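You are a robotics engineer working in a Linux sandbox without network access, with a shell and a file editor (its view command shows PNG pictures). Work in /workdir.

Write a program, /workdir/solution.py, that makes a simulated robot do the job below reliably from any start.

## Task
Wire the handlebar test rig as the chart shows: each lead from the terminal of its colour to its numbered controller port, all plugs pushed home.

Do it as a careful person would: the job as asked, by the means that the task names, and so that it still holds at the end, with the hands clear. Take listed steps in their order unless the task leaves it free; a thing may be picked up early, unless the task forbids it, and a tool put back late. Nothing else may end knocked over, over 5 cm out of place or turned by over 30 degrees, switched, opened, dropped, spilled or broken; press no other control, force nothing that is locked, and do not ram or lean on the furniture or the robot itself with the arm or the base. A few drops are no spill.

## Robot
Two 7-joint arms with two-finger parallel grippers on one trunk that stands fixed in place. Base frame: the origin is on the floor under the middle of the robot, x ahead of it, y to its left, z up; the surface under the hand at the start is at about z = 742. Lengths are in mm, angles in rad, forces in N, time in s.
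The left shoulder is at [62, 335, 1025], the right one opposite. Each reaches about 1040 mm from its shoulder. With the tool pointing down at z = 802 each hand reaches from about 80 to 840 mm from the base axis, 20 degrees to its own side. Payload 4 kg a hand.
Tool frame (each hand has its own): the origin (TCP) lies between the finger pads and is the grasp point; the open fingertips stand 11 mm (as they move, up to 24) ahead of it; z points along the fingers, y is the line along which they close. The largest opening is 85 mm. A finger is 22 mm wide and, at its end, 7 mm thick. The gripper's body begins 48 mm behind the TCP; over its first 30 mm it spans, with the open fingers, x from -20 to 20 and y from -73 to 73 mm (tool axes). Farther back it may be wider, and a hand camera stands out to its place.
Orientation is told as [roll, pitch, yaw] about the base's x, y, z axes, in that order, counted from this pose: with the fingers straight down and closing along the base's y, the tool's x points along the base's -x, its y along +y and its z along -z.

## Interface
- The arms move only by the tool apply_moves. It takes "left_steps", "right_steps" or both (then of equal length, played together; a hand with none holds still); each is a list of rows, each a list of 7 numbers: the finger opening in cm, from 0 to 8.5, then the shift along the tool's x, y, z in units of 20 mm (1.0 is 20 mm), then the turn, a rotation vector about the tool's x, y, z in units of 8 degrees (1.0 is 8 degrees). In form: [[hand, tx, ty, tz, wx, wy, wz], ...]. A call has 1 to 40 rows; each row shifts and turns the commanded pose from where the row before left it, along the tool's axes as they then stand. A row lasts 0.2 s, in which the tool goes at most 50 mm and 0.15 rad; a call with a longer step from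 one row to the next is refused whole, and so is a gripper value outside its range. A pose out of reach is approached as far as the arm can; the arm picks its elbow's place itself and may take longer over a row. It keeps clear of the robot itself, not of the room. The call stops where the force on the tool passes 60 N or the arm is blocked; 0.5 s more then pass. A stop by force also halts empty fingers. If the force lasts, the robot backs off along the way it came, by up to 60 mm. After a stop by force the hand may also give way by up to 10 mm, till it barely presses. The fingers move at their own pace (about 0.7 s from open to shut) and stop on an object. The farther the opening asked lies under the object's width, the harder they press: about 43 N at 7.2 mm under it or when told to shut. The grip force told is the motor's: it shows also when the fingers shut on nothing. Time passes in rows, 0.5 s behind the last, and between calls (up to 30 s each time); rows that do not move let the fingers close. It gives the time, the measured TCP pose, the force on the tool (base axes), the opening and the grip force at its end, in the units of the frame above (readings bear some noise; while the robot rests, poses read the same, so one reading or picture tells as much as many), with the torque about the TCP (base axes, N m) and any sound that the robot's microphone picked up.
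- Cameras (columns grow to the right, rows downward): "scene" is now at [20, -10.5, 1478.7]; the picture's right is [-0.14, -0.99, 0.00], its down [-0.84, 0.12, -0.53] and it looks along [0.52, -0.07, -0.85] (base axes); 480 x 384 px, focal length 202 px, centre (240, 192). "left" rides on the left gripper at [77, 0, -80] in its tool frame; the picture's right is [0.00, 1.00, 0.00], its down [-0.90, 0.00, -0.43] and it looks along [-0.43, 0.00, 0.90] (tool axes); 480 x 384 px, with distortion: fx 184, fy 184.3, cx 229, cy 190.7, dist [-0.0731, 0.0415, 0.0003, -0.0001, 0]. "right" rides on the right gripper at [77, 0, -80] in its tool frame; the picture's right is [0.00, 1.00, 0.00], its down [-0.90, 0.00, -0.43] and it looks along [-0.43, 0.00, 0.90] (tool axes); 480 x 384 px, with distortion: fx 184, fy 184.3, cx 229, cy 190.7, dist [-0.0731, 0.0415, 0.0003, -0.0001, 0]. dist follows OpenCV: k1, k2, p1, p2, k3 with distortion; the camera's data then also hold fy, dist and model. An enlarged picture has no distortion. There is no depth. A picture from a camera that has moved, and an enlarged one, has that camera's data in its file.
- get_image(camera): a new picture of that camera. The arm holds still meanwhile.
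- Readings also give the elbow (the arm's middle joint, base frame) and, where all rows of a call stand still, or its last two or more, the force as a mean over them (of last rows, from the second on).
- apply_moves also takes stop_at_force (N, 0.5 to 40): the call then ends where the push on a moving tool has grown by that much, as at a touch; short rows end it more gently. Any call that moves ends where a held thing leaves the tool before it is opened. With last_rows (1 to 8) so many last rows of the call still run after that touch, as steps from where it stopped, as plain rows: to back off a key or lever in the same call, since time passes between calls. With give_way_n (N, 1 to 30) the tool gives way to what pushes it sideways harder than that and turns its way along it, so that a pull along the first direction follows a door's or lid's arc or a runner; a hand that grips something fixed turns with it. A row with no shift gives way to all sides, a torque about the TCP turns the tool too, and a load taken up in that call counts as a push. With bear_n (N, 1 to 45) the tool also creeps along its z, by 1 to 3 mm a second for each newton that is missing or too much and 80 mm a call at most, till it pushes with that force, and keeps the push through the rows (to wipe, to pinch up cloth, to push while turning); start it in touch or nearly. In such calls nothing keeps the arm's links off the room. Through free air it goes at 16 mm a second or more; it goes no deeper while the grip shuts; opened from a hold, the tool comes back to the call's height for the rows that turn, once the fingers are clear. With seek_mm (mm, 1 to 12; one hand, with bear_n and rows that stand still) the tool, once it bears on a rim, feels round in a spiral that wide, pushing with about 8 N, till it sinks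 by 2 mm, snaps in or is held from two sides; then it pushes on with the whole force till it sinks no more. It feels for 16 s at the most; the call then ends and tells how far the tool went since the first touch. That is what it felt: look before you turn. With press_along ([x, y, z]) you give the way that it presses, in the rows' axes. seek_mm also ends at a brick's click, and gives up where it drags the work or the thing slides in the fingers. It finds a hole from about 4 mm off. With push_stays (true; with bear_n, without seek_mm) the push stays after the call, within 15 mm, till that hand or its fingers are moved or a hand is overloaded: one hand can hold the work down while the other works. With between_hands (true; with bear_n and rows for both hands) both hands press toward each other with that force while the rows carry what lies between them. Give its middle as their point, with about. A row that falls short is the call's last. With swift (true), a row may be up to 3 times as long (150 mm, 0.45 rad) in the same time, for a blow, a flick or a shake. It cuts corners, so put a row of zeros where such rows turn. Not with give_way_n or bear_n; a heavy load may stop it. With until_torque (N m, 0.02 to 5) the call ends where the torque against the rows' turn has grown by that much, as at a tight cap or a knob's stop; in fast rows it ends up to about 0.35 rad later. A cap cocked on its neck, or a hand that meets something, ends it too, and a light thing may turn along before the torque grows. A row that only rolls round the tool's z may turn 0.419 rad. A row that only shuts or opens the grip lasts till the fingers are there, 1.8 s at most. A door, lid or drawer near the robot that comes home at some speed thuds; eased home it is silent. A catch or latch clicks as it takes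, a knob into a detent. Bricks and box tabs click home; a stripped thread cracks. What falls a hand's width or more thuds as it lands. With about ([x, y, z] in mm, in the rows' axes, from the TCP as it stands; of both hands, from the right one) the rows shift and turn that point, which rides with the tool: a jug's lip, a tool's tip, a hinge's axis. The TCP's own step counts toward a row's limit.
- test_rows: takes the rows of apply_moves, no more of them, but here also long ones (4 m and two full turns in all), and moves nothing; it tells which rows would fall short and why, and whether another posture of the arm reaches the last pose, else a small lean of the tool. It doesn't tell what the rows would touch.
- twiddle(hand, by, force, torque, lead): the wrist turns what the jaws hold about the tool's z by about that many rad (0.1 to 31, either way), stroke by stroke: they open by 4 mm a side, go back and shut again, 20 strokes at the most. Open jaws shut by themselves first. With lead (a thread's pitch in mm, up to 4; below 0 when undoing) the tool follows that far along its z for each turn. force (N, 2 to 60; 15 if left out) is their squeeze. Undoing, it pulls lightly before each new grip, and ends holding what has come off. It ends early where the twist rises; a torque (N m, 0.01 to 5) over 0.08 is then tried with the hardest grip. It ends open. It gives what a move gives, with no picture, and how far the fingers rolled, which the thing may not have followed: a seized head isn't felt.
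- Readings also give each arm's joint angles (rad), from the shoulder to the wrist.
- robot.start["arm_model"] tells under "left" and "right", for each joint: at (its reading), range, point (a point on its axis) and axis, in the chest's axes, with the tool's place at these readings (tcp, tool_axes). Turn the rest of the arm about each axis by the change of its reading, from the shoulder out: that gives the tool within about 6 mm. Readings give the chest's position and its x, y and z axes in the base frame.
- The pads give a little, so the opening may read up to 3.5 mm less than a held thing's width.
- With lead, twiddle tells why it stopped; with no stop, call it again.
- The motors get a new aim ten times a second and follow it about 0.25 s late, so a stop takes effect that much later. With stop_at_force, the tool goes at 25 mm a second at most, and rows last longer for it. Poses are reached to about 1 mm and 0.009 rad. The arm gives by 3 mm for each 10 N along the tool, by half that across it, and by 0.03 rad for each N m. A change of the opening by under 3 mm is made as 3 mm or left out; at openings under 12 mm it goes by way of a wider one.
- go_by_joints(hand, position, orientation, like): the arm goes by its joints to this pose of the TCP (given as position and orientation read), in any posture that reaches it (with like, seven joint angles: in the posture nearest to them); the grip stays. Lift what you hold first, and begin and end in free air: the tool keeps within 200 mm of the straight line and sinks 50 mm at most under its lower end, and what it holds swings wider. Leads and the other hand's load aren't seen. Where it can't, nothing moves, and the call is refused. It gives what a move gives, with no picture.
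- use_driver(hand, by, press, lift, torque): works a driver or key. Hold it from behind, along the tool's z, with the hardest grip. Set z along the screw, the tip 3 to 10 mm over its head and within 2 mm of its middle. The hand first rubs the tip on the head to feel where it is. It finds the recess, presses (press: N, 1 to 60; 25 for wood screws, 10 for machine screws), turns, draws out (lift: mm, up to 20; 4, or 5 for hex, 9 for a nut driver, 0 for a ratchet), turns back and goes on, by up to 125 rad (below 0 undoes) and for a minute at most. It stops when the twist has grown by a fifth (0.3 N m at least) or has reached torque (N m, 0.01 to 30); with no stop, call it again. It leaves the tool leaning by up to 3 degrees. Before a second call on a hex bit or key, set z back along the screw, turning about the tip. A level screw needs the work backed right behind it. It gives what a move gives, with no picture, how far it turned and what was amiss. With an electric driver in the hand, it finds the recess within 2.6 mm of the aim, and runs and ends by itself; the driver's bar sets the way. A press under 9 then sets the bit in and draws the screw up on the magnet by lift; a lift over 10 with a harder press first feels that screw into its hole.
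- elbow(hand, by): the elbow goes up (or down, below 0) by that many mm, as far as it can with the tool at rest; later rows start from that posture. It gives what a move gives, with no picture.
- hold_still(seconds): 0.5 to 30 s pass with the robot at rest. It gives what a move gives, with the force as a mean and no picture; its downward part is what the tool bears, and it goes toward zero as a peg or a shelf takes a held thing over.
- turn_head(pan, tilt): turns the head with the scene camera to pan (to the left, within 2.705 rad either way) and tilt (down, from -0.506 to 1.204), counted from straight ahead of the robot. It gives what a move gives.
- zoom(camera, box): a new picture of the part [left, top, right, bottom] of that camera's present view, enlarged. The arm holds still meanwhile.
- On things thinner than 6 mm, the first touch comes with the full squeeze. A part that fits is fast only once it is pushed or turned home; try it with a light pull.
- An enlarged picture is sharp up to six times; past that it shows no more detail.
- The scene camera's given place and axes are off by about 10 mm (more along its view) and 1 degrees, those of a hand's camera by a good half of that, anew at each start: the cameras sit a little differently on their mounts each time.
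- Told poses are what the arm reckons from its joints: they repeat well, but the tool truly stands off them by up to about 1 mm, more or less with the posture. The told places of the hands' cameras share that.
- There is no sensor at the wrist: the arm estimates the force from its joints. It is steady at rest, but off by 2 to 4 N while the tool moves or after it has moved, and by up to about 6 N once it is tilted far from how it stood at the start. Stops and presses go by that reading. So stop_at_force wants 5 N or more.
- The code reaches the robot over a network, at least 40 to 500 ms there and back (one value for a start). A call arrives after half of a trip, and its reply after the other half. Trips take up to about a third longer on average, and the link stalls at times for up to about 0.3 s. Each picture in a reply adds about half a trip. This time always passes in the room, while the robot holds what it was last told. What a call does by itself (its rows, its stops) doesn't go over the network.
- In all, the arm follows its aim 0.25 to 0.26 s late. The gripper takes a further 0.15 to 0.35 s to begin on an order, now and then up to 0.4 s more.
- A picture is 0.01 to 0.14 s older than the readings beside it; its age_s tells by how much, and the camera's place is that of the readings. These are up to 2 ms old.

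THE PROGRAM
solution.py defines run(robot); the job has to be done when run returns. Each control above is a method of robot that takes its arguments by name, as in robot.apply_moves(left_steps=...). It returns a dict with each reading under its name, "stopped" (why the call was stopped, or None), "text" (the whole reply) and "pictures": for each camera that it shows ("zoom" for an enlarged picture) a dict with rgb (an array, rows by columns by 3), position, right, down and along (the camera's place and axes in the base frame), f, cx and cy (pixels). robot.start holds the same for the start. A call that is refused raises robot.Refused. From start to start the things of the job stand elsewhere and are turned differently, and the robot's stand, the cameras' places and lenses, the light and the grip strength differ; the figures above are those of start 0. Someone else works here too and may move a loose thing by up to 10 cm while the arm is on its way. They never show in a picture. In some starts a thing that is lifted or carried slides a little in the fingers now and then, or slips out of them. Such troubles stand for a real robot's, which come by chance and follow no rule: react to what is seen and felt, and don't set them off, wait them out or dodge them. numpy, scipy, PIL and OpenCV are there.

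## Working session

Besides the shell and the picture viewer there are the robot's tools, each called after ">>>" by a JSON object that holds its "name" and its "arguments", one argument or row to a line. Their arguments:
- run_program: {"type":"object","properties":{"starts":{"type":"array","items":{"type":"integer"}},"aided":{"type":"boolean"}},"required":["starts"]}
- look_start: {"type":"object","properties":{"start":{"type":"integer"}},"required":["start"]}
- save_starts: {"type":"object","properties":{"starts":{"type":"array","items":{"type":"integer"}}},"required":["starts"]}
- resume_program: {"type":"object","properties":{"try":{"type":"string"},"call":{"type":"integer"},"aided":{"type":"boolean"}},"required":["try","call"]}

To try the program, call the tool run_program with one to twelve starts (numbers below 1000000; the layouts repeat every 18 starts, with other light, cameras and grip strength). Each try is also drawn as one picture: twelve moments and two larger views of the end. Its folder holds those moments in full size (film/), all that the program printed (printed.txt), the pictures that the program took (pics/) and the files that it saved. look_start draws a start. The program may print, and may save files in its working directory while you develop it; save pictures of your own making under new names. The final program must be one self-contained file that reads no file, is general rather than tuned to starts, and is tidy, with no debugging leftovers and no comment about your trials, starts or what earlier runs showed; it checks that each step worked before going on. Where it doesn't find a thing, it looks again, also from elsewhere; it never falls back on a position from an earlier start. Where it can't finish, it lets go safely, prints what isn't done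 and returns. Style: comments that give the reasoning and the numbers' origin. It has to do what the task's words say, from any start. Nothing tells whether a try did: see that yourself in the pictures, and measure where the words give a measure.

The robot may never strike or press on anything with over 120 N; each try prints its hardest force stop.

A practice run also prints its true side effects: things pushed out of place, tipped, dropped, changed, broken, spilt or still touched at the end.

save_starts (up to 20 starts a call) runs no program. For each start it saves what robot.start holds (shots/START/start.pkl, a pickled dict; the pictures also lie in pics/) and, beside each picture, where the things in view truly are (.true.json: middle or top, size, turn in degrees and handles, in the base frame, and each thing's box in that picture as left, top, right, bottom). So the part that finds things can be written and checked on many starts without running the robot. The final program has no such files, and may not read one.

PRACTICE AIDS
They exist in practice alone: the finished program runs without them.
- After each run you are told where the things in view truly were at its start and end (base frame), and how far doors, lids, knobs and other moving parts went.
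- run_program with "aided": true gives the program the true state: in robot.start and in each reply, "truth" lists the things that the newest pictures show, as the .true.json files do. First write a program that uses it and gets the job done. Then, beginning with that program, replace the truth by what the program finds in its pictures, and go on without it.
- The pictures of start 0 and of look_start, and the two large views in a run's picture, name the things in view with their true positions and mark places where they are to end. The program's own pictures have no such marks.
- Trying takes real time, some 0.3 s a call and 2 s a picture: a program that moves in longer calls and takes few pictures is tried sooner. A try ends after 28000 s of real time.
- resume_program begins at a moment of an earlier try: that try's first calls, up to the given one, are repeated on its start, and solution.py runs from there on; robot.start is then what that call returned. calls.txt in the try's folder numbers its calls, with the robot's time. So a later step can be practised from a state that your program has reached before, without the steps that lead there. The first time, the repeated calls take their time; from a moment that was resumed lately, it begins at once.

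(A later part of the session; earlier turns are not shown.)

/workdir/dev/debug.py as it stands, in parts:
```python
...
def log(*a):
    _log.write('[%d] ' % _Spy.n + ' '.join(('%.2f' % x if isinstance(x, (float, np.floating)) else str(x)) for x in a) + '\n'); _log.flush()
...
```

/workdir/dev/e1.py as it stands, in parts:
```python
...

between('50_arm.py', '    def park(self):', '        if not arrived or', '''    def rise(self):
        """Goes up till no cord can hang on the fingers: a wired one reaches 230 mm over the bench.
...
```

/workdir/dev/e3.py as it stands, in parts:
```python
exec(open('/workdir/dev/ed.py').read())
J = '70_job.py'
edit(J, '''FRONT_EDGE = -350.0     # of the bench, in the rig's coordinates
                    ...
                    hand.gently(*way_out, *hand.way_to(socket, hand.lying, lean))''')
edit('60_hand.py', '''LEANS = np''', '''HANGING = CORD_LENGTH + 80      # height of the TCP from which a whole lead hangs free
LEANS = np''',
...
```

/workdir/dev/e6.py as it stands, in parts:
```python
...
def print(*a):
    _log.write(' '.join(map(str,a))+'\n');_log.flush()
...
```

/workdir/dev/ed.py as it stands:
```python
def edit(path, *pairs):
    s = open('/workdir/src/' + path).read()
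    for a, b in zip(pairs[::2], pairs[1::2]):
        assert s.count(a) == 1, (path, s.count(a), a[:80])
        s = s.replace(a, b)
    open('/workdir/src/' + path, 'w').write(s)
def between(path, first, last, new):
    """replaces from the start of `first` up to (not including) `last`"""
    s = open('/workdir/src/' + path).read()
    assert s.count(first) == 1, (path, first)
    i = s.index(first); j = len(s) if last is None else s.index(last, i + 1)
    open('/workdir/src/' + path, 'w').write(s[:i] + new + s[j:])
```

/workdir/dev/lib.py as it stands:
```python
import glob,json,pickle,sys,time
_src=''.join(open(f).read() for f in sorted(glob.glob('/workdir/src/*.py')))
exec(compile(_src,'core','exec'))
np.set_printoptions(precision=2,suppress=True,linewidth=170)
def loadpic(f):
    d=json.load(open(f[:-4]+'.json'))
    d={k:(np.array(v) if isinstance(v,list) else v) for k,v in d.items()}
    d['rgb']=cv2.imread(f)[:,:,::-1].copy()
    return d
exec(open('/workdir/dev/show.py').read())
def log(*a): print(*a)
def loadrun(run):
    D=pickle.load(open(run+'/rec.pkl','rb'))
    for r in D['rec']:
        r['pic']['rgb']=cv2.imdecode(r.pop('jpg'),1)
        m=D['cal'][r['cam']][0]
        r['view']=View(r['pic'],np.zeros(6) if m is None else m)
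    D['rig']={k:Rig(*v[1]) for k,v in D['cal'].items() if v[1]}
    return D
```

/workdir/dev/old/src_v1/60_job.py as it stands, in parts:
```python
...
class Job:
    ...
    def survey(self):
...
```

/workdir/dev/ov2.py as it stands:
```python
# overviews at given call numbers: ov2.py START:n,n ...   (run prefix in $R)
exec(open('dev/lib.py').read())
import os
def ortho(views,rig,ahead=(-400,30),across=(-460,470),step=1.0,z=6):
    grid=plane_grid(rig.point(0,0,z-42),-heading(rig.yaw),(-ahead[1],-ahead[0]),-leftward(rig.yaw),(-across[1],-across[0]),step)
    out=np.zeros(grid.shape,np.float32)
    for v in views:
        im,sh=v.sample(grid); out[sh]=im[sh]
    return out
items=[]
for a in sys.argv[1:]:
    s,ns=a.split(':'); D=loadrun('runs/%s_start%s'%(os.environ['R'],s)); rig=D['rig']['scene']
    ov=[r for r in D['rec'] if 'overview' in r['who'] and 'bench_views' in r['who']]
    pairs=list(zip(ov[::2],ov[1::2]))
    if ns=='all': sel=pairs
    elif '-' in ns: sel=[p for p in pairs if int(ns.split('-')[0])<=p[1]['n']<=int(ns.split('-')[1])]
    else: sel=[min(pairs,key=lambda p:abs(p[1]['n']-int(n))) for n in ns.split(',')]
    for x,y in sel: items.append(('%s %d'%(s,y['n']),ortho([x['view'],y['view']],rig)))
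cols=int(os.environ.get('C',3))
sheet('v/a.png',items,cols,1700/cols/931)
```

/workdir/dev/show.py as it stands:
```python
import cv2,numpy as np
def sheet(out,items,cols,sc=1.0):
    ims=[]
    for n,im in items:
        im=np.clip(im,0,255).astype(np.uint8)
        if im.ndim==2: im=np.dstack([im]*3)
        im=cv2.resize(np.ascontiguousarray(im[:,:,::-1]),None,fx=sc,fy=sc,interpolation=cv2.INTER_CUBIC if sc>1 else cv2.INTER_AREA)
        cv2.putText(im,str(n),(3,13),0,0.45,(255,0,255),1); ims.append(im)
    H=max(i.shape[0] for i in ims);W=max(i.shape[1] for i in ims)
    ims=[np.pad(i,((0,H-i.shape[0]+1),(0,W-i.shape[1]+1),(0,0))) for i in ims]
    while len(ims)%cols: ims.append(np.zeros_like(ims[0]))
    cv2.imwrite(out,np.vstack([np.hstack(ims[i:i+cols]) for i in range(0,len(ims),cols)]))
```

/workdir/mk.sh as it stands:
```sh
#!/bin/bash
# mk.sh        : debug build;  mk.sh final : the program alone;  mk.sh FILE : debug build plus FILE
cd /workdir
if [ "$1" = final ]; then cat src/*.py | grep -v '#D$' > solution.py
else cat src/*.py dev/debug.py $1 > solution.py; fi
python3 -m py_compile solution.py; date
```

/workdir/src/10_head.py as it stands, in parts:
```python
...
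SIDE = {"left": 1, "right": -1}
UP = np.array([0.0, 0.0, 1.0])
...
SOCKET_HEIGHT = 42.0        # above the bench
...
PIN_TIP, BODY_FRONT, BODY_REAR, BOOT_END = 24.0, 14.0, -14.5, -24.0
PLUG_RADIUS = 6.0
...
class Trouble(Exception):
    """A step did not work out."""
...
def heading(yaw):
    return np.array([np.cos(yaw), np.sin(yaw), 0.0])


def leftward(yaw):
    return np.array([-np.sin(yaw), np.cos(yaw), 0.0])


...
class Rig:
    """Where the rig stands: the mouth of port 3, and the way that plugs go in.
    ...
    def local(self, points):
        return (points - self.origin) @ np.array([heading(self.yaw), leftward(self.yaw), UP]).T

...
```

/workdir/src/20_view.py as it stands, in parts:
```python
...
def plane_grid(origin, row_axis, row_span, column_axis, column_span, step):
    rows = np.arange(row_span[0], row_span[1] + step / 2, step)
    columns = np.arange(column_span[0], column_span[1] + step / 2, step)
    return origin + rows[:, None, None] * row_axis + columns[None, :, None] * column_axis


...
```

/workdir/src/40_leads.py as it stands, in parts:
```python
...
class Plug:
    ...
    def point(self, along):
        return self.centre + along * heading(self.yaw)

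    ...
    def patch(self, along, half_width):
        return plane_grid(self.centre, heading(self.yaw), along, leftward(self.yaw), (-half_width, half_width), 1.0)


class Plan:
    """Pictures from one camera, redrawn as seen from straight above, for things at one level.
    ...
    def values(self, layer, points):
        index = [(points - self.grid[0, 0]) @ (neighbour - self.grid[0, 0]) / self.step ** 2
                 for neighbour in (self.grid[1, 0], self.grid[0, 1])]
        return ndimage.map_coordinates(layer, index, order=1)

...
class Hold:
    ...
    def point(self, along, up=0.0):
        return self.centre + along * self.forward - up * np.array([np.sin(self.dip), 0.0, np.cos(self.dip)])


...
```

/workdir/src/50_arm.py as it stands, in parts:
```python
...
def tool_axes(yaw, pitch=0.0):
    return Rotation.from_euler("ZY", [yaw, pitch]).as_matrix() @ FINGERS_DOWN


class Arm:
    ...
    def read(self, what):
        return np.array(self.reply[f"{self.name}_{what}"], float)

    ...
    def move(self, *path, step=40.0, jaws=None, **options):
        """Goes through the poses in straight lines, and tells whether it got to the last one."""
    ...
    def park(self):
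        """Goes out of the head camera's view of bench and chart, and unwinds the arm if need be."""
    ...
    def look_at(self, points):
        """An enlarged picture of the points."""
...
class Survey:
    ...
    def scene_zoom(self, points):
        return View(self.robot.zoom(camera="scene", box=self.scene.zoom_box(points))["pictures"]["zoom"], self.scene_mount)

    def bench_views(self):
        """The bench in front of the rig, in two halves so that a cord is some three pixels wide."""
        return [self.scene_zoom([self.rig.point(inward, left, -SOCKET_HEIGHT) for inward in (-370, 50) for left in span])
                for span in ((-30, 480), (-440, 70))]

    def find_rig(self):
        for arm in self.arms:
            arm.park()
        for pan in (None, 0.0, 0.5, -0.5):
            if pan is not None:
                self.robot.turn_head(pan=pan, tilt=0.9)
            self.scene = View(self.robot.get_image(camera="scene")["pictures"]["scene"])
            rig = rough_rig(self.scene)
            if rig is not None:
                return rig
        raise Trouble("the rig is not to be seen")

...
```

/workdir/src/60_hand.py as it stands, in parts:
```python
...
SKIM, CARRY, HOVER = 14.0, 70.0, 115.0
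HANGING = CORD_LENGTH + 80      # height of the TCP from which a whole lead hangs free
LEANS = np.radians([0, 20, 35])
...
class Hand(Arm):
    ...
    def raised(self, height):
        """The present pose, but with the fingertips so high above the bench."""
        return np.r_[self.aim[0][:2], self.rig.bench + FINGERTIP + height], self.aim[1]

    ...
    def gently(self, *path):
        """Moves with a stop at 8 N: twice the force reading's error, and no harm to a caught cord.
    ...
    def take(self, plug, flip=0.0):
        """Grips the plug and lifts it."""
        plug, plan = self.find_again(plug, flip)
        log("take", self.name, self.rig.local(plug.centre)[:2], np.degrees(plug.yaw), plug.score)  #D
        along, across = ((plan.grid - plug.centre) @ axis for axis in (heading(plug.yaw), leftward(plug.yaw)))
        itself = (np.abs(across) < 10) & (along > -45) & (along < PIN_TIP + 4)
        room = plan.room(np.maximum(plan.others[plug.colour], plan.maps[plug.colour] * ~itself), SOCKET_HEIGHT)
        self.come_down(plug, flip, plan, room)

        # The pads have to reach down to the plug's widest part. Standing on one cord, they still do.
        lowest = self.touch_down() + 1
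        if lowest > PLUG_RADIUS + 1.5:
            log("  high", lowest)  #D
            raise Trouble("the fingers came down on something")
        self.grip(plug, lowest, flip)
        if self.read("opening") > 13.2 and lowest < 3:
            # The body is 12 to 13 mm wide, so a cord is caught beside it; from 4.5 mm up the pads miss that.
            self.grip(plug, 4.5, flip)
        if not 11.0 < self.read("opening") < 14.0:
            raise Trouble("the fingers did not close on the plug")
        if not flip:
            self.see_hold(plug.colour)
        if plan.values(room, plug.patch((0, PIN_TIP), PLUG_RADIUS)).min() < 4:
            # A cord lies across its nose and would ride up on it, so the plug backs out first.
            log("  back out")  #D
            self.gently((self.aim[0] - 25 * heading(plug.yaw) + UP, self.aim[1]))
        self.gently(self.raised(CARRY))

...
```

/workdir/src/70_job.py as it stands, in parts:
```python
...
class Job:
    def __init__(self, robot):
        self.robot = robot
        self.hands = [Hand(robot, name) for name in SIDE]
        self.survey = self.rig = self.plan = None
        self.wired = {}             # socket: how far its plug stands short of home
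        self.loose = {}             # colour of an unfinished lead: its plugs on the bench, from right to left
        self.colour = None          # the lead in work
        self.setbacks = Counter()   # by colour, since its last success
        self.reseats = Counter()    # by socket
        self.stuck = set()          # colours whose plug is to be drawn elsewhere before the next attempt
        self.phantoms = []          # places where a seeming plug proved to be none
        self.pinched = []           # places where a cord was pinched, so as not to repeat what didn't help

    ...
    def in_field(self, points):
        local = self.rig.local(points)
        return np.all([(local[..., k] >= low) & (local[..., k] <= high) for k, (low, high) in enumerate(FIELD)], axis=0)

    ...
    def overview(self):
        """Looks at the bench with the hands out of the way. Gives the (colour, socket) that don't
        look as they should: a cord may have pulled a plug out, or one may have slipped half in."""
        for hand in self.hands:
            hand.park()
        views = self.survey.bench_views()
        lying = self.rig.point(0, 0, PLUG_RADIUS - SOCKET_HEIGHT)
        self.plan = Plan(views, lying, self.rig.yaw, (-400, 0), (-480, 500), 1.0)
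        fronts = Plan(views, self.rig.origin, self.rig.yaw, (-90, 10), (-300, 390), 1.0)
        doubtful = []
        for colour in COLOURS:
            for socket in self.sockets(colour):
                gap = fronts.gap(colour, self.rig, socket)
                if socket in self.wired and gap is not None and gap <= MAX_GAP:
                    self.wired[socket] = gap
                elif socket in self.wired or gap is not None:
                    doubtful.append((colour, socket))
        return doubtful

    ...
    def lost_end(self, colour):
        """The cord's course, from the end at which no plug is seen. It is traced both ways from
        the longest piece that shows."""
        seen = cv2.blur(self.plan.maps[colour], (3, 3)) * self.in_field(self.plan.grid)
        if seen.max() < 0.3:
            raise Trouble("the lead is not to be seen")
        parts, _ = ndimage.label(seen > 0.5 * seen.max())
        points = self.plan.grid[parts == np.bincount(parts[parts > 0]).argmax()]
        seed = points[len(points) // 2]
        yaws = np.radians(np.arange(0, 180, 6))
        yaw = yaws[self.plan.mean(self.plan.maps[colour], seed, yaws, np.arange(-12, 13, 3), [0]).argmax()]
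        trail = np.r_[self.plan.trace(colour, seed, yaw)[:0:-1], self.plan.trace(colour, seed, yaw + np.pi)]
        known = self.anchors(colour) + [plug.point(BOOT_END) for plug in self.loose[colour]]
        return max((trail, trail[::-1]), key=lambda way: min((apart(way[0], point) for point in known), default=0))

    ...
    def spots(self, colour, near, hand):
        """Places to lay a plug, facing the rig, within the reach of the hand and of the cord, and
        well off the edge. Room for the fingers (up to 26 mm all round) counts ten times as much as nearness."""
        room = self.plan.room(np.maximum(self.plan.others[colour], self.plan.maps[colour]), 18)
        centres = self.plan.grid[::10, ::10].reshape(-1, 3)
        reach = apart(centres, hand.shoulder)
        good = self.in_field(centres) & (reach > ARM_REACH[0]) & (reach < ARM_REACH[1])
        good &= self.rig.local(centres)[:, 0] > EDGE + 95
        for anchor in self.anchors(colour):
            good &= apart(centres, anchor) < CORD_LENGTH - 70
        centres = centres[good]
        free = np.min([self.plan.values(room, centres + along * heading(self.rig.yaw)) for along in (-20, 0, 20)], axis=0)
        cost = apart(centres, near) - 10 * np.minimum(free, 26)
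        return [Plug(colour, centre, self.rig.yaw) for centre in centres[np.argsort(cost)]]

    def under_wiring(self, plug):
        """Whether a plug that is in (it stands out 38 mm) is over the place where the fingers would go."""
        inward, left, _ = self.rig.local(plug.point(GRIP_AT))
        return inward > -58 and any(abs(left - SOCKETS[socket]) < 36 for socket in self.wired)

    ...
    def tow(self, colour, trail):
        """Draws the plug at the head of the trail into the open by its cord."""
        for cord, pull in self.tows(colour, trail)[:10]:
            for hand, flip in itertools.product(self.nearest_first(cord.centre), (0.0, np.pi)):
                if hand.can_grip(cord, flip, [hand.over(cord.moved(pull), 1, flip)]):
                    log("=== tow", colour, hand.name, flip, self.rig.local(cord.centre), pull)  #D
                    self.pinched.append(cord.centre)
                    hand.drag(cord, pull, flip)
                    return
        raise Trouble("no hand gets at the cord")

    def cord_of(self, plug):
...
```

View /workdir/v/a.png

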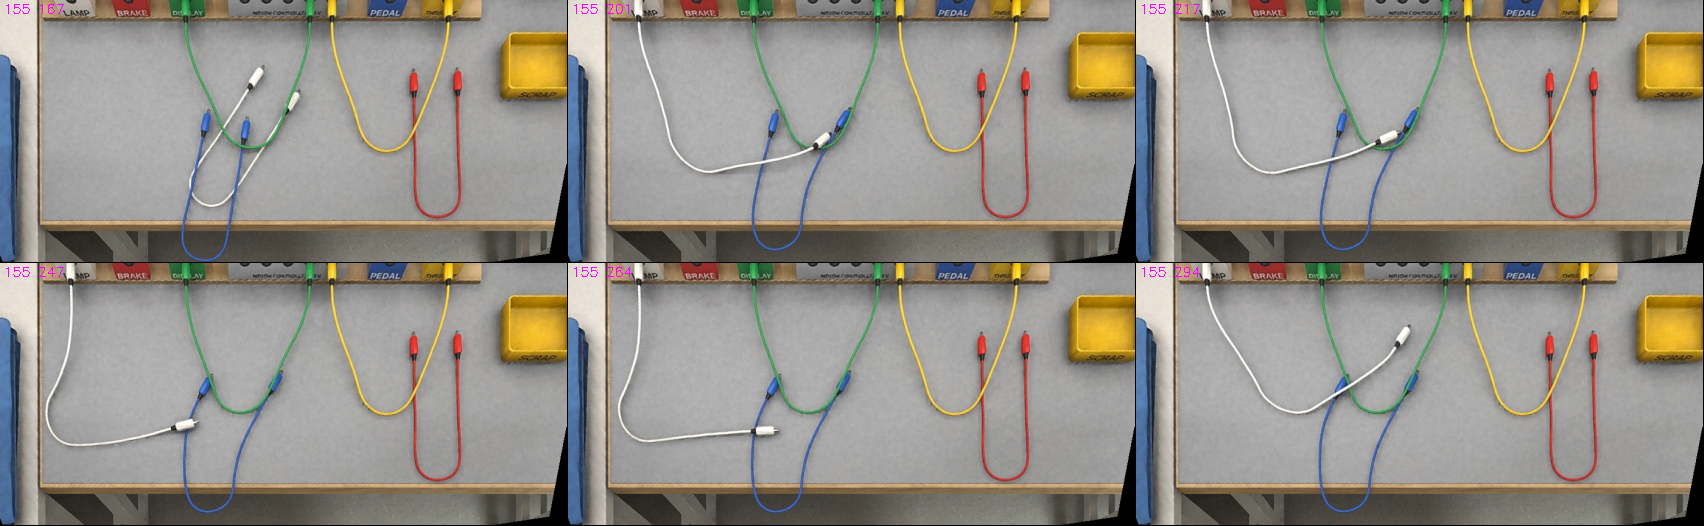

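```bash
cd /workdir && python3 - <<'E'
exec(open('/workdir/dev/ed.py').read())
edit('70_job.py','''        """The cord's course, from the end at which no plug is seen. It is traced both ways from
        the longest piece that shows."""
''','''        """The cord's course, from the end at which no plug is seen. It is traced both ways from
        the longest piece that shows. If none does, it is a single point, another one each time."""
''','''            raise Trouble("the lead is not to be seen")
''','''            places = self.plan.grid[55::110, 55::110]       # a hand's look takes in 110 mm
            places = places[self.in_field(places)]
            return places[[self.setbacks[colour] % len(places)]]
''','''        raise Trouble("no hand gets at the cord")
''','''        raise Trouble("no piece of its cord is found that a hand can get at")
''','''        """Places to lay a plug, facing the rig, within the reach of the hand and of the cord, and
        well off the edge. Room for the fingers (up to 26 mm all round) counts ten times as much as nearness."""
''','''        """Places to lay a plug, facing the rig, within the reach of the hand and of the cord, and well
        off the edge. Room for the fingers (up to 26 mm all round) counts ten times as much as nearness."""
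''')
E
python3 - <<'E'
exec(open('/workdir/dev/lib.py').read())
rig=Rig(np.array([637.,-60,784]),0.0)
g=plane_grid(rig.point(0,0,-36),heading(0),(-400,0),leftward(0),(-480,500),1.0)[55::110,55::110]
j=Job.__new__(Job); j.rig=rig
print(rig.local(g[j.in_field(g)])[:,:2].tolist())
E
```

```text
[[-235.0, -315.0], [-235.0, -205.0], [-235.0, -95.0], [-235.0, 15.0], [-235.0, 125.0], [-235.0, 235.0], [-235.0, 345.0], [-125.0, -315.0], [-125.0, -205.0], [-125.0, -95.0], [-125.0, 15.0], [-125.0, 125.0], [-125.0, 235.0], [-125.0, 345.0]]
```

```bash
cd /workdir && cat > dev/x_blind.py <<'E'

_pinit = Plan.__init__
def _blind(self, views, origin, yaw, ahead, across, step):
    _pinit(self, views, origin, yaw, ahead, across, step)
    if step == 1.0: self.maps['white'] *= 0
Plan.__init__ = _blind
E
./mk.sh dev/x_blind.py
```

```text
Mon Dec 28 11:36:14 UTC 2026
```

>>> {"name": "run_program", "arguments": {
  "starts": [167],
  "aided": true
}}

```text
start 167: the program ran to its end; ended at 1213 s after 637 calls; force stops 0; side effects: none; picture: runs/042_start167/film.png
truly, at the start (base frame, mm): white rig lead middle [419.0, -36.0, 745.0]; white lead plug middle [546.0, 2.0, 748.0], turned -86.0 degrees; white lead plug middle [548.0, -69.0, 748.0], turned -90.0 degrees; red rig lead middle [461.0, -303.0, 746.0]; red lead plug middle [588.0, -280.0, 748.0], turned -99.0 degrees; red lead plug middle [588.0, -353.0, 748.0], turned -95.0 degrees; green rig lead middle [436.0, 295.0, 745.0]; green lead plug middle [570.0, 290.0, 748.0], turned -108.0 degrees; green lead plug middle [547.0, 222.0, 748.0], turned -108.0 degrees; blue rig lead middle [464.0, 62.0, 746.0]; blue lead plug middle [548.0, 167.0, 748.0], turned -55.0 degrees; blue lead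 plug middle [588.0, 108.0, 748.0], turned -56.0 degrees; yellow rig lead middle [454.0, -242.0, 745.0]; yellow lead plug middle [536.0, -137.0, 748.0], turned -53.0 degrees; yellow lead plug middle [578.0, -195.0, 748.0], turned -55.0 degrees
truly, at the end (base frame, mm): white rig lead middle [443.0, -103.0, 746.0]; white lead plug middle [532.0, -62.0, 749.0], turned -24.0 degrees; white lead plug middle [551.0, -72.0, 748.0], turned -63.0 degrees; red rig lead middle [502.0, 94.0, 761.0]; red lead plug middle [623.0, 189.0, 784.0], turned -90.0 degrees; red lead plug middle [623.0, 7.0, 784.0], turned -90.0 degrees; green rig lead middle [503.0, 7.0, 764.0]; green lead plug middle [623.0, 99.0, 784.0], turned -90.0 degrees; green lead plug middle [623.0, -95.0, 784.0], turned -91.0 degrees; blue rig lead middle [508.0, -105.0, 764.0]; blue lead plug middle [623.0, -27.0, 784.0], turned -90.0 degrees; blue lead plug middle [623.0, -221.0, 784.0], turned -91.0 degrees; yellow rig lead middle [507.0, -222.0, 757.0]; yellow lead plug middle [623.0, -129.0, 784.0], turned -90.0 degrees; yellow lead plug middle [623.0, -311.0, 784.0], turned -90.0 degrees; folded blue t-shirt middle [407.0, 514.0, 769.0], turned -89.0 degrees
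the white lead: no piece of its cord is found that a hand can get at.
Setback with the white lead: no piece of its cord is found that a hand can get at.
Setback with the white lead: no piece of its cord is found that a hand can get at.
Setback with the white lead: no piece of its cord is found that a hand can get at.
Setback with the white lead: no piece of its cord is found that a hand can get at.
Setback with the white lead: no piece of its cord is found that a hand can get at.
Setback with the white lead: no piece of its cord is found that a hand can get at.
Setback with the white lead: no piece of its cord is found that a hand can get at.
Setback with the white lead: no piece of its cord is found that a hand can get at.
Setback with the white lead: no piece of its cord is found that a hand can get at.
Setback with the white lead: no piece of its cord is found that a hand can get at.
Setback with the white lead: no piece of its cord is found that a hand can get at.
Setback with the white lead: the fingers came down on something.
Setback with the white lead: no piece of its cord is found that a hand can get at.
Setback with the white lead: no piece of its cord is found that a hand can get at.
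Setback with the white lead: no piece of its cord is found that a hand can get at.
Setback with the white lead: no piece of its cord is found that a hand can get at.
Setback with the white lead: no piece of its cord is found that a hand can get at.
Setback with the white lead: no piece of its cord is found that a hand can get at.
Setback with the white lead: no piece of its cord is found that a hand can get at.
Setback with the white lead: no piece of its cord is found that a hand can get at.
Setback with the white lead: no piece of its cord is found that a hand can get at.
Setback with the white lead: no piece of its cord is found that a hand can get at.
Setback with the white lead: no piece of its cord is found that a hand can get at.
Setback with the white lead: no piece of its cord is found that a hand can get at.
Setback with the white lead: no piece of its cord is found that a hand can get at.
Giving up: too many setbacks.
Not done: the white lead is not home in its terminal and port 3.
The red lead runs from its terminal to port 1; both plugs are home.
The green lead runs from its terminal to port 4; both plugs are home.
The blue lead runs from its terminal to port 2; both plugs are home.
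The yellow lead runs from its terminal to port 5; both plugs are home.
```

```bash
cd /workdir; python3 dev/lg2.py runs/042_start167 | cut -c1-420 | head -40
```

```text
# runs/042_start167
42 search white [-235 -315] 1 0 ; !! 42 white no piece of its cord is found that a hand can get at
48 search white [-235 -205] 1 0 ; !! 48 white no piece of its cord is found that a hand can get at
54 search white [-235 -95] 1 0 ; !! 54 white no piece of its cord is found that a hand can get at
60 search white [-235 15] 1 0 ; !! 60 white no piece of its cord is found that a hand can get at
62 yellow yellow R 0 from[-58 -133] 37 ; 88 yellow 5 R 0 from[-99 -75] 37 ; 113 blue blue R 0 ; 114 SHORT oached as far as the arm can: row 13 (row 13: joint 4 at its end (1 i from[-47 169] 34 ; 138 blue 2 L 0 from[-102 195] 72 ; 166 green 4 L 20 from[-88 282] -20 ; 193 green green L 0 from[-67 350] 68 ; 222 red 1 R 0 from[-48 -292] -5 ; 256 red red L 0 from[-201 316] 97 ; 286 search white [-235 125] 1 0 ; !! 286 whi
292 search white [-235 235] 1 0 ; !! 292 white no piece of its cord is found that a hand can get at
298 search white [-235 345] 1 0 ; !! 298 white no piece of its cord is found that a hand can get at
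304 search white [-125 -315] 1 0 ; !! 304 white no piece of its cord is found that a hand can get at
310 search white [-125 -205] 1 0 ; !! 310 white no piece of its cord is found that a hand can get at
316 search white [-125 -95] 1 0 ; !! 316 white no piece of its cord is found that a hand can get at
322 search white [-125 15] 1 1 ; 322 white white L 0 from[-104 -0] 64 ; brush [4 -32] 0 ; high 13 ; !! 332 white the fingers came down on something
342 search white [-125 125] 1 0 ; !! 342 white no piece of its cord is found that a hand can get at
348 search white [-125 235] 1 0 ; !! 348 white no piece of its cord is found that a hand can get at
354 search white [-125 345] 1 0 ; !! 354 white no piece of its cord is found that a hand can get at
360 search white [-235 -315] 1 0 ; !! 360 white no piece of its cord is found that a hand can get at
366 search white [-235 -205] 1 0 ; !! 366 white no piece of its cord is found that a hand can get at
372 search white [-235 -95] 1 0 ; !! 372 white no piece of its cord is found that a hand can get at
378 search white [-235 15] 1 0 ; !! 378 white no piece of its cord is found that a hand can get at
384 search white [-235 125] 1 0 ; !! 384 white no piece of its cord is found that a hand can get at
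390 search white [-235 235] 1 0 ; !! 390 white no piece of its cord is found that a hand can get at
396 search white [-235 345] 1 0 ; !! 396 white no piece of its cord is found that a hand can get at
402 search white [-125 -315] 1 0 ; !! 402 white no piece of its cord is found that a hand can get at
408 search white [-125 -205] 1 0 ; !! 408 white no piece of its cord is found that a hand can get at
414 search white [-125 -95] 1 0 ; !! 414 white no piece of its cord is found that a hand can get at
420 search white [-125 15] 1 1 ; 420 white white L 0 from[-105 0] 65 ; brush [1 -33] 0 ; high 13 ; !! 430 white the fingers came down on something
440 search white [-125 125] 1 0 ; !! 440 white no piece of its cord is found that a hand can get at
446 search white [-125 235] 1 0 ; !! 446 white no piece of its cord is found that a hand can get at
452 search white [-125 345] 1 0 ; !! 452 white no piece of its cord is found that a hand can get at
458 search white [-235 -315] 1 0 ; !! 458 white no piece of its cord is found that a hand can get at
464 search white [-235 -205] 1 0 ; !! 464 white no piece of its cord is found that a hand can get at
470 search white [-235 -95] 1 0 ; !! 470 white no piece of its cord is found that a hand can get at
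476 search white [-235 15] 1 0 ; !! 476 white no piece of its cord is found that a hand can get at
482 search white [-235 125] 1 0 ; !! 482 white no piece of its cord is found that a hand can get at
488 search white [-235 235] 1 0 ; !! 488 white no piece of its cord is found that a hand can get at
494 search white [-235 345] 1 0 ; !! 494 white no piece of its cord is found that a hand can get at
500 search white [-125 -315] 1 0 ; !! 500 white no piece of its cord is found that a hand can get at
506 search white [-125 -205] 1 0 ; !! 506 white no piece of its cord is found that a hand can get at
512 search white [-125 -95] 1 0 ; !! 512 white no piece of its cord is found that a hand can get at
518 search white [-125 15] 1 1 ; 518 white white L 0 from[-106 0] 69 ; brush [1 -32] 0 ; high 13 ; !! 528 white the fingers came down on something
```

```bash
cd /workdir && python3 - <<'E'
exec(open('/workdir/dev/ed.py').read())
edit('70_job.py',''' If none does, it is a single point, another one each time."""''',''' If none does, the next look is taken from elsewhere."""''',
'''            places = self.plan.grid[55::110, 55::110]       # a hand's look takes in 110 mm
            places = places[self.in_field(places)]
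            return places[[self.setbacks[colour] % len(places)]]
''','''            self.lookouts.append(self.lookouts.pop(0))
            raise Trouble("the lead is not to be seen")
''','no piece of its cord is found that a hand can get at','no hand gets at the cord',
'''        self.survey = self.rig = self.plan = None
''','''        self.lookouts = [None, *self.hands]     # the first one's camera looks at the bench; None is the head
        self.survey = self.rig = self.plan = None
''','self.survey.bench_views()','self.survey.bench_views(self.lookouts[0])')
between('50_arm.py','    def bench_views(','    def find_rig(','''    def bench_views(self, arm=None):
        """The bench in front of the rig, in two halves so that a cord is some three pixels wide.
        They are seen from the head, or from an arm that is held so that its fingers hide none of it."""
        halves = [[self.rig.point(inward, left, -SOCKET_HEIGHT) for inward in (-370, 50) for left in span]
                  for span in ((-30, 480), (-440, 70))]
        if arm is None:
            return [self.scene_zoom(half) for half in halves]
        arm.move((self.rig.point(-240, 30 + 50 * SIDE[arm.name], 340), tool_axes(self.rig.yaw, np.radians(-10))), jaws=85.0)
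        views = [arm.look_at(half) for half in halves]
        arm.park()
        return views

''')
E
sed -i "s/if step == 1.0: /if step == 1.0 and self.view.position[2] > 1400: /" dev/x_blind.py; ./mk.sh dev/x_blind.py
```

```text
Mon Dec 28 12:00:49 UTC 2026
```

>>> {"name": "run_program", "arguments": {
  "starts": [167,168],
  "aided": true
}}

```text
start 167: the program ran to its end; ended at 887 s after 435 calls; force stops 0; side effects: none; picture: runs/043_start167/film.png
truly, at the start (base frame, mm): white rig lead middle [419.0, -36.0, 745.0]; white lead plug middle [546.0, 2.0, 748.0], turned -86.0 degrees; white lead plug middle [548.0, -69.0, 748.0], turned -90.0 degrees; red rig lead middle [461.0, -303.0, 746.0]; red lead plug middle [588.0, -280.0, 748.0], turned -99.0 degrees; red lead plug middle [588.0, -353.0, 748.0], turned -95.0 degrees; green rig lead middle [436.0, 295.0, 745.0]; green lead plug middle [570.0, 290.0, 748.0], turned -108.0 degrees; green lead plug middle [547.0, 222.0, 748.0], turned -108.0 degrees; blue rig lead middle [464.0, 62.0, 746.0]; blue lead plug middle [548.0, 167.0, 748.0], turned -55.0 degrees; blue lead plug middle [588.0, 108.0, 748.0], turned -56.0 degrees; yellow rig lead middle [454.0, -242.0, 745.0]; yellow lead plug middle [536.0, -137.0, 748.0], turned -53.0 degrees; yellow lead plug middle [578.0, -195.0, 748.0], turned -55.0 degrees
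truly, at the end (base frame, mm): white rig lead middle [540.0, 120.0, 772.0]; white lead plug middle [622.0, 279.0, 784.0], turned -89.0 degrees; white lead plug middle [622.0, -60.0, 784.0], turned -92.0 degrees; red rig lead middle [502.0, 95.0, 763.0]; red lead plug middle [623.0, 189.0, 784.0], turned -90.0 degrees; red lead plug middle [623.0, 7.0, 784.0], turned -90.0 degrees; green rig lead middle [505.0, -3.0, 763.0]; green lead plug middle [623.0, -95.0, 784.0], turned 90.0 degrees; green lead plug middle [623.0, 99.0, 784.0], turned -90.0 degrees; blue rig lead middle [507.0, -113.0, 767.0]; blue lead plug middle [623.0, -27.0, 784.0], turned -90.0 degrees; blue lead plug middle [623.0, -221.0, 784.0], turned -90.0 degrees; yellow rig lead middle [506.0, -221.0, 758.0]; yellow lead plug middle [623.0, -129.0, 784.0], turned -89.0 degrees; yellow lead plug middle [623.0, -311.0, 784.0], turned -90.0 degrees; folded blue t-shirt middle [407.0, 514.0, 769.0], turned -89.0 degrees
Setback with the white lead: the lead is not to be seen.
Setback with the green lead: the hand was stopped on its way.
The white lead runs from its terminal to port 3; both plugs are home.
The red lead runs from its terminal to port 1; both plugs are home.
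The green lead runs from its terminal to port 4; both plugs are home.
The blue lead runs from its terminal to port 2; both plugs are home.
The yellow lead runs from its terminal to port 5; both plugs are home.

start 168: the program ran to its end; ended at 847 s after 389 calls; force stops 0; side effects: none; picture: runs/043_start168/film.png
truly, at the start (base frame, mm): white rig lead middle [441.0, 115.0, 745.0]; white lead plug middle [572.0, 94.0, 748.0], turned -114.0 degrees; white lead plug middle [543.0, 29.0, 748.0], turned -114.0 degrees; red rig lead middle [353.0, -133.0, 745.0]; red lead plug middle [485.0, -114.0, 748.0], turned -94.0 degrees; red lead plug middle [476.0, -185.0, 748.0], turned -98.0 degrees; green rig lead middle [380.0, 359.0, 745.0]; green lead plug middle [514.0, 359.0, 748.0], turned -106.0 degrees; green lead plug middle [494.0, 289.0, 748.0], turned -106.0 degrees; blue rig lead middle [372.0, 208.0, 745.0]; blue lead plug middle [505.0, 219.0, 748.0], turned -99.0 degrees; blue lead plug middle [491.0, 153.0, 748.0], turned -105.0 degrees; yellow rig lead middle [451.0, -112.0, 745.0]; yellow lead plug middle [560.0, -45.0, 748.0], turned -83.0 degrees; yellow lead plug middle [589.0, -112.0, 748.0], turned -74.0 degrees; scrap tray middle [552.0, -369.0, 756.0], turned -90.0 degrees
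truly, at the end (base frame, mm): white rig lead middle [534.0, 209.0, 762.0]; white lead plug middle [622.0, 379.0, 784.0], turned -88.0 degrees; white lead plug middle [623.0, 40.0, 784.0], turned -91.0 degrees; red rig lead middle [502.0, 205.0, 762.0]; red lead plug middle [623.0, 289.0, 784.0], turned -90.0 degrees; red lead plug middle [623.0, 107.0, 784.0], turned -90.0 degrees; green rig lead middle [505.0, 107.0, 768.0]; green lead plug middle [623.0, 5.0, 784.0], turned -90.0 degrees; green lead plug middle [623.0, 199.0, 784.0], turned 90.0 degrees; blue rig lead middle [503.0, -26.0, 763.0]; blue lead plug middle [623.0, 73.0, 784.0], turned -90.0 degrees; blue lead plug middle [623.0, -121.0, 784.0], turned -90.0 degrees; yellow rig lead middle [502.0, -117.0, 762.0]; yellow lead plug middle [623.0, -29.0, 784.0], turned -90.0 degrees; yellow lead plug middle [623.0, -211.0, 784.0], turned -90.0 degrees; red knurled nut middle [532.0, -529.0, 859.0], turned -90.0 degrees
Setback with the white lead: the lead is not to be seen.
The white lead runs from its terminal to port 3; both plugs are home.
The red lead runs from its terminal to port 1; both plugs are home.
The green lead runs from its terminal to port 4; both plugs are home.
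The blue lead runs from its terminal to port 2; both plugs are home.
The yellow lead runs from its terminal to port 5; both plugs are home.
```

```bash
cd /workdir; python3 dev/lg2.py runs/043_start16{7,8} | cut -c1-700 | head -20; R=043 C=2 python3 dev/ov2.py 167:45,900 168:45,900
```

```text
# runs/043_start167
!! 38 white the lead is not to be seen
42 yellow yellow R 0 from[-58 -134] 36 ; 70 yellow 5 R 0 from[-100 -75] 37 ; 97 white white L 0 from[-90 64] 6 ; 125 white 3 R 0 from[-87 -9] -42 ; 153 blue blue R 0 ; 154 SHORT oached as far as the arm can: row 13 (row 13: joint 4 at its end (1 i from[-48 170] 32 ; 189 blue 2 L 0 from[-199 168] 70 ; 218 green green L 0 from[-88 282] -21 ; brush [12 -8] 0 ; !stop@235 [-57 284 143] [1 -1 -13] ; !! 236 green the hand was stopped on its way
250 tow green L 0 [-198 327] [31 -115 0] ; 265 green green L 0 from[-80 285] 47 ; brush [0 0] 0 ; 306 green 4 R 0 from[-231 -90] -80 ; 338 red 1 R 0 from[-48 -293] -6 ; 375 red red L 0 from[-206 318] 96
# runs/043_start168
!! 39 white the lead is not to be seen
43 yellow yellow R 0 from[-46 -151] 15 ; 71 yellow 5 R 0 from[-76 -85] 6 ; 99 white white L 0 from[-64 54] -28 ; 126 white 3 L 0 from[-92 -8] -58 ; 154 blue blue R 0 from[-145 114] -14 ; brush [-7 -4] -0 ; back out ; 200 blue 2 L 0 from[-198 137] 80 ; 228 green 4 L 0 from[-122 319] -16 ; back out ; 267 green green L 0 from[-257 206] 88 ; 295 red red L 0 from[-150 -151] -7 ; brush [0 0] -0 ; back out ; 337 red 1 L 0 from[-248 4] -77
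```

View /workdir/v/a.png

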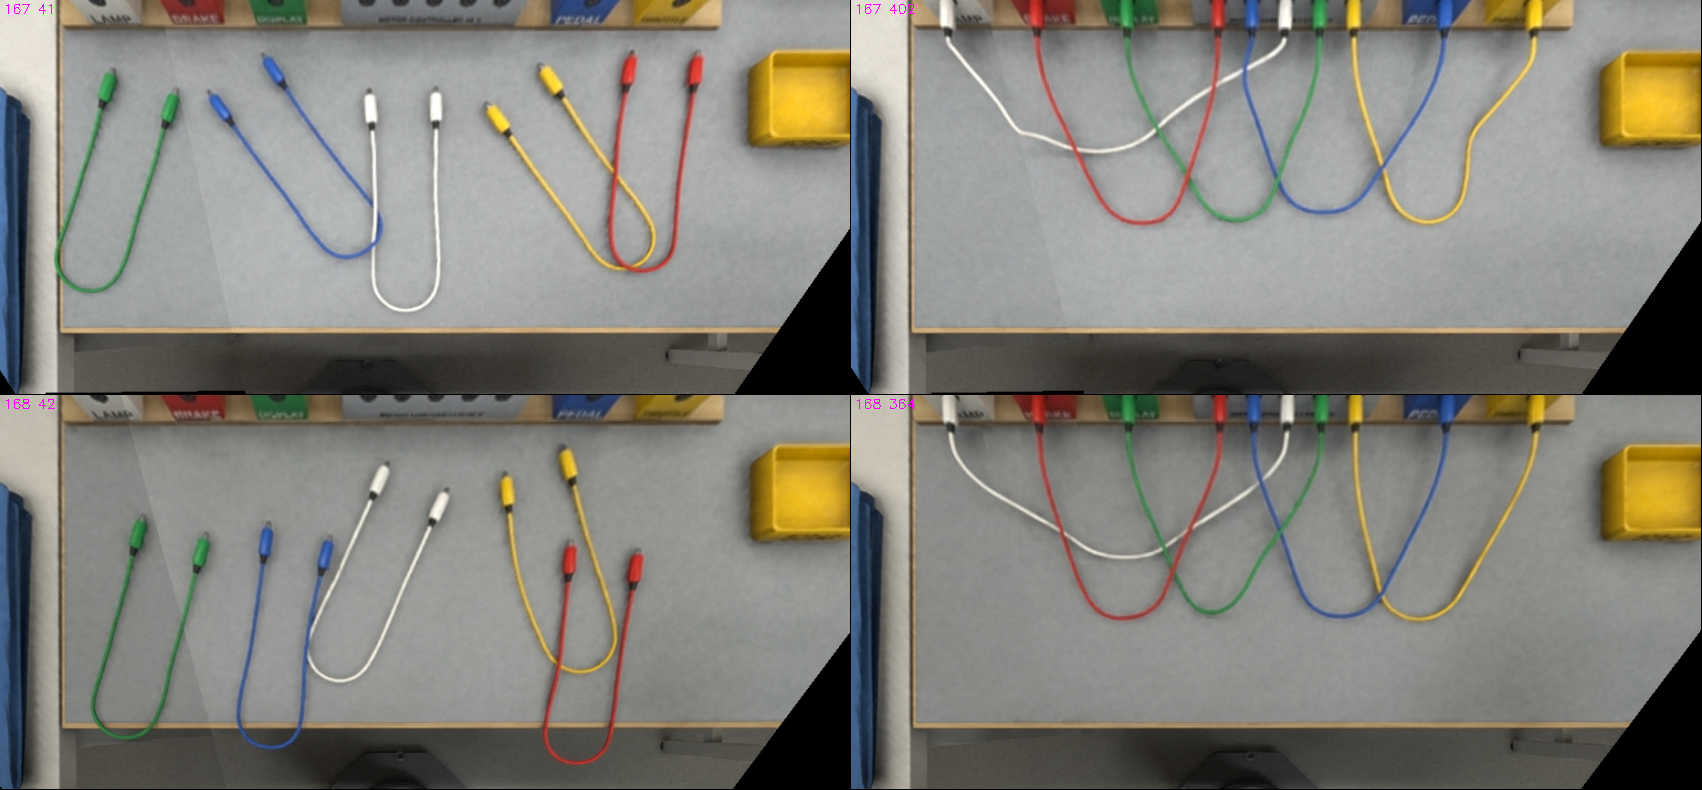

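```bash
cd /workdir && python3 - <<'E'
exec(open('dev/lib.py').read())
items=[]
for run,lo,hi in (('043_start167',217,250),('033_start41',207,230)):
    D=loadrun('runs/'+run)
    R=[r for r in D['rec'] if lo<=r['n']<=hi]
    print([(r['n'],r['who'][1]) for r in R])
    sel=[r for r in R if r['who'][1] in('look_down','look_in_hand')][:4]
    items+=[('%s %d'%(run[4:],r['n']),r['pic']['rgb'].astype(np.float32)) for r in sel]+[('',np.zeros((9,9,3)))]*(4-len(sel))
sheet('v/a.png',items,4,0.85)
E
python3 dev/lg2.py runs/033_start41 200 300; python3 dev/lg2.py runs/033_start149 200 300
```

```text
[(217, 'bench_views'), (220, 'look_down'), (227, 'look_in_hand'), (231, 'look_in_hand'), (234, 'connect'), (248, 'bench_views'), (249, 'bench_views')]
[(213, 'look_in_hand'), (217, 'look_in_hand'), (220, 'connect')]
# runs/033_start41
204 green green L 0 from[-88 281] -20 ; brush [12 -10] -0 ; !stop@221 [-55 279 138] [2 -4 -12] ; !! 222 green the hand was stopped on its way
234 tow green L 0 [-214 323] [-69 40 0] ; 247 green green L 0 from[-130 351] -8 ; 282 green 4 R 0 from[-226 -99] -86 ; brush [-0 3] -0 ; back out
# runs/033_start149
205 green green L 0 from[-88 282] -20 ; brush [13 -7] 0 ; !stop@222 [-55 279 140] [2 -2 -8] ; !! 223 green the hand was stopped on its way
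235 tow green L 0 [-213 320] [31 -115 0] ; 248 green green L 0 from[-79 289] 47 ; brush [2 -2] 0 ; high 12 ; !! 258 green the fingers came down on something
264 tow green L 0 [-186 158] [-40 -69 0] ; 277 green 4 R 0 ; 278 SHORT oached as far as the arm can: row 14 (row 14: joint 7 at its end (1 i from[-123 221] 53 ; brush [4 0] 0
```

View /workdir/v/a.png

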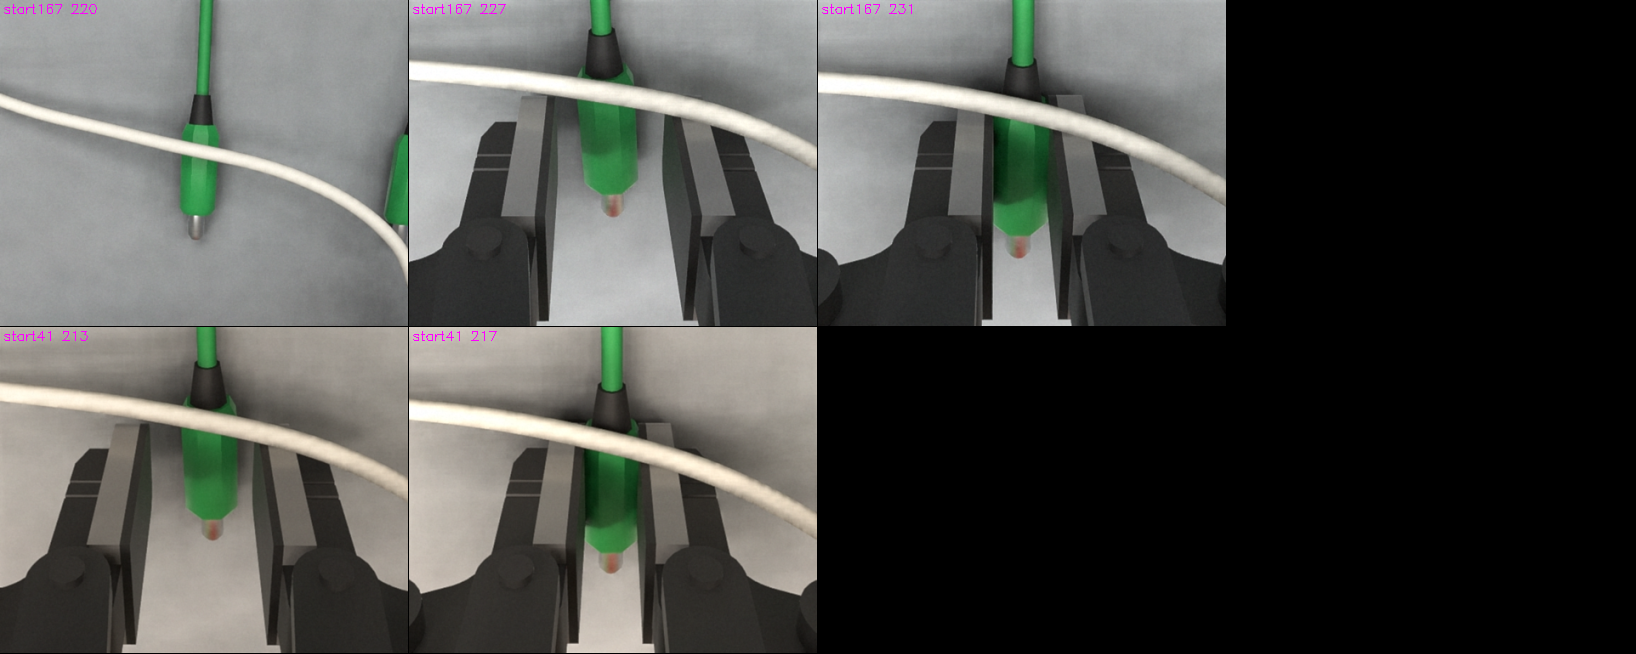

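```bash
cd /workdir && python3 - <<'E'
exec(open('/workdir/dev/ed.py').read())
between('60_hand.py','        if plan.values(room, plug.patch((0, PIN_TIP)','        self.gently(self.raised(CARRY))','''
        # A cord across its nose or tail would ride up on it, so it is first drawn from under that;
        # but no nearer to the rig than the plugs that are in allow.
        for part, slide in (((0, PIN_TIP), -25), ((BOOT_END, 0), 35)):
            if plan.values(room, plug.patch(part, PLUG_RADIUS)).min() < 4:
                goal = self.aim[0] + slide * heading(plug.yaw) + UP
                inward = self.rig.local(np.array([goal, self.aim[0]]))[:, 0]
                goal -= max(0.0, inward[0] - max(inward[1], CLEAR_OF_PLUGS)) * heading(self.rig.yaw)
                log("  back", slide)  #D
                self.gently((goal, self.aim[1]))
                break
''')
edit('60_hand.py','HANGING = CORD','CLEAR_OF_PLUGS = -58.0  # a plug that is in stands out 38 mm; the fingers\' middle keeps 20 more from it\nHANGING = CORD')
edit('70_job.py','''"""Whether a plug that is in (it stands out 38 mm) is over the place where the fingers would go."""''','''"""Whether a plug that is in is over the place where the fingers would go."""''','return inward > -58 and','return inward > CLEAR_OF_PLUGS and')
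E
./mk.sh
```

```text
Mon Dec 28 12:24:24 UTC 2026
```

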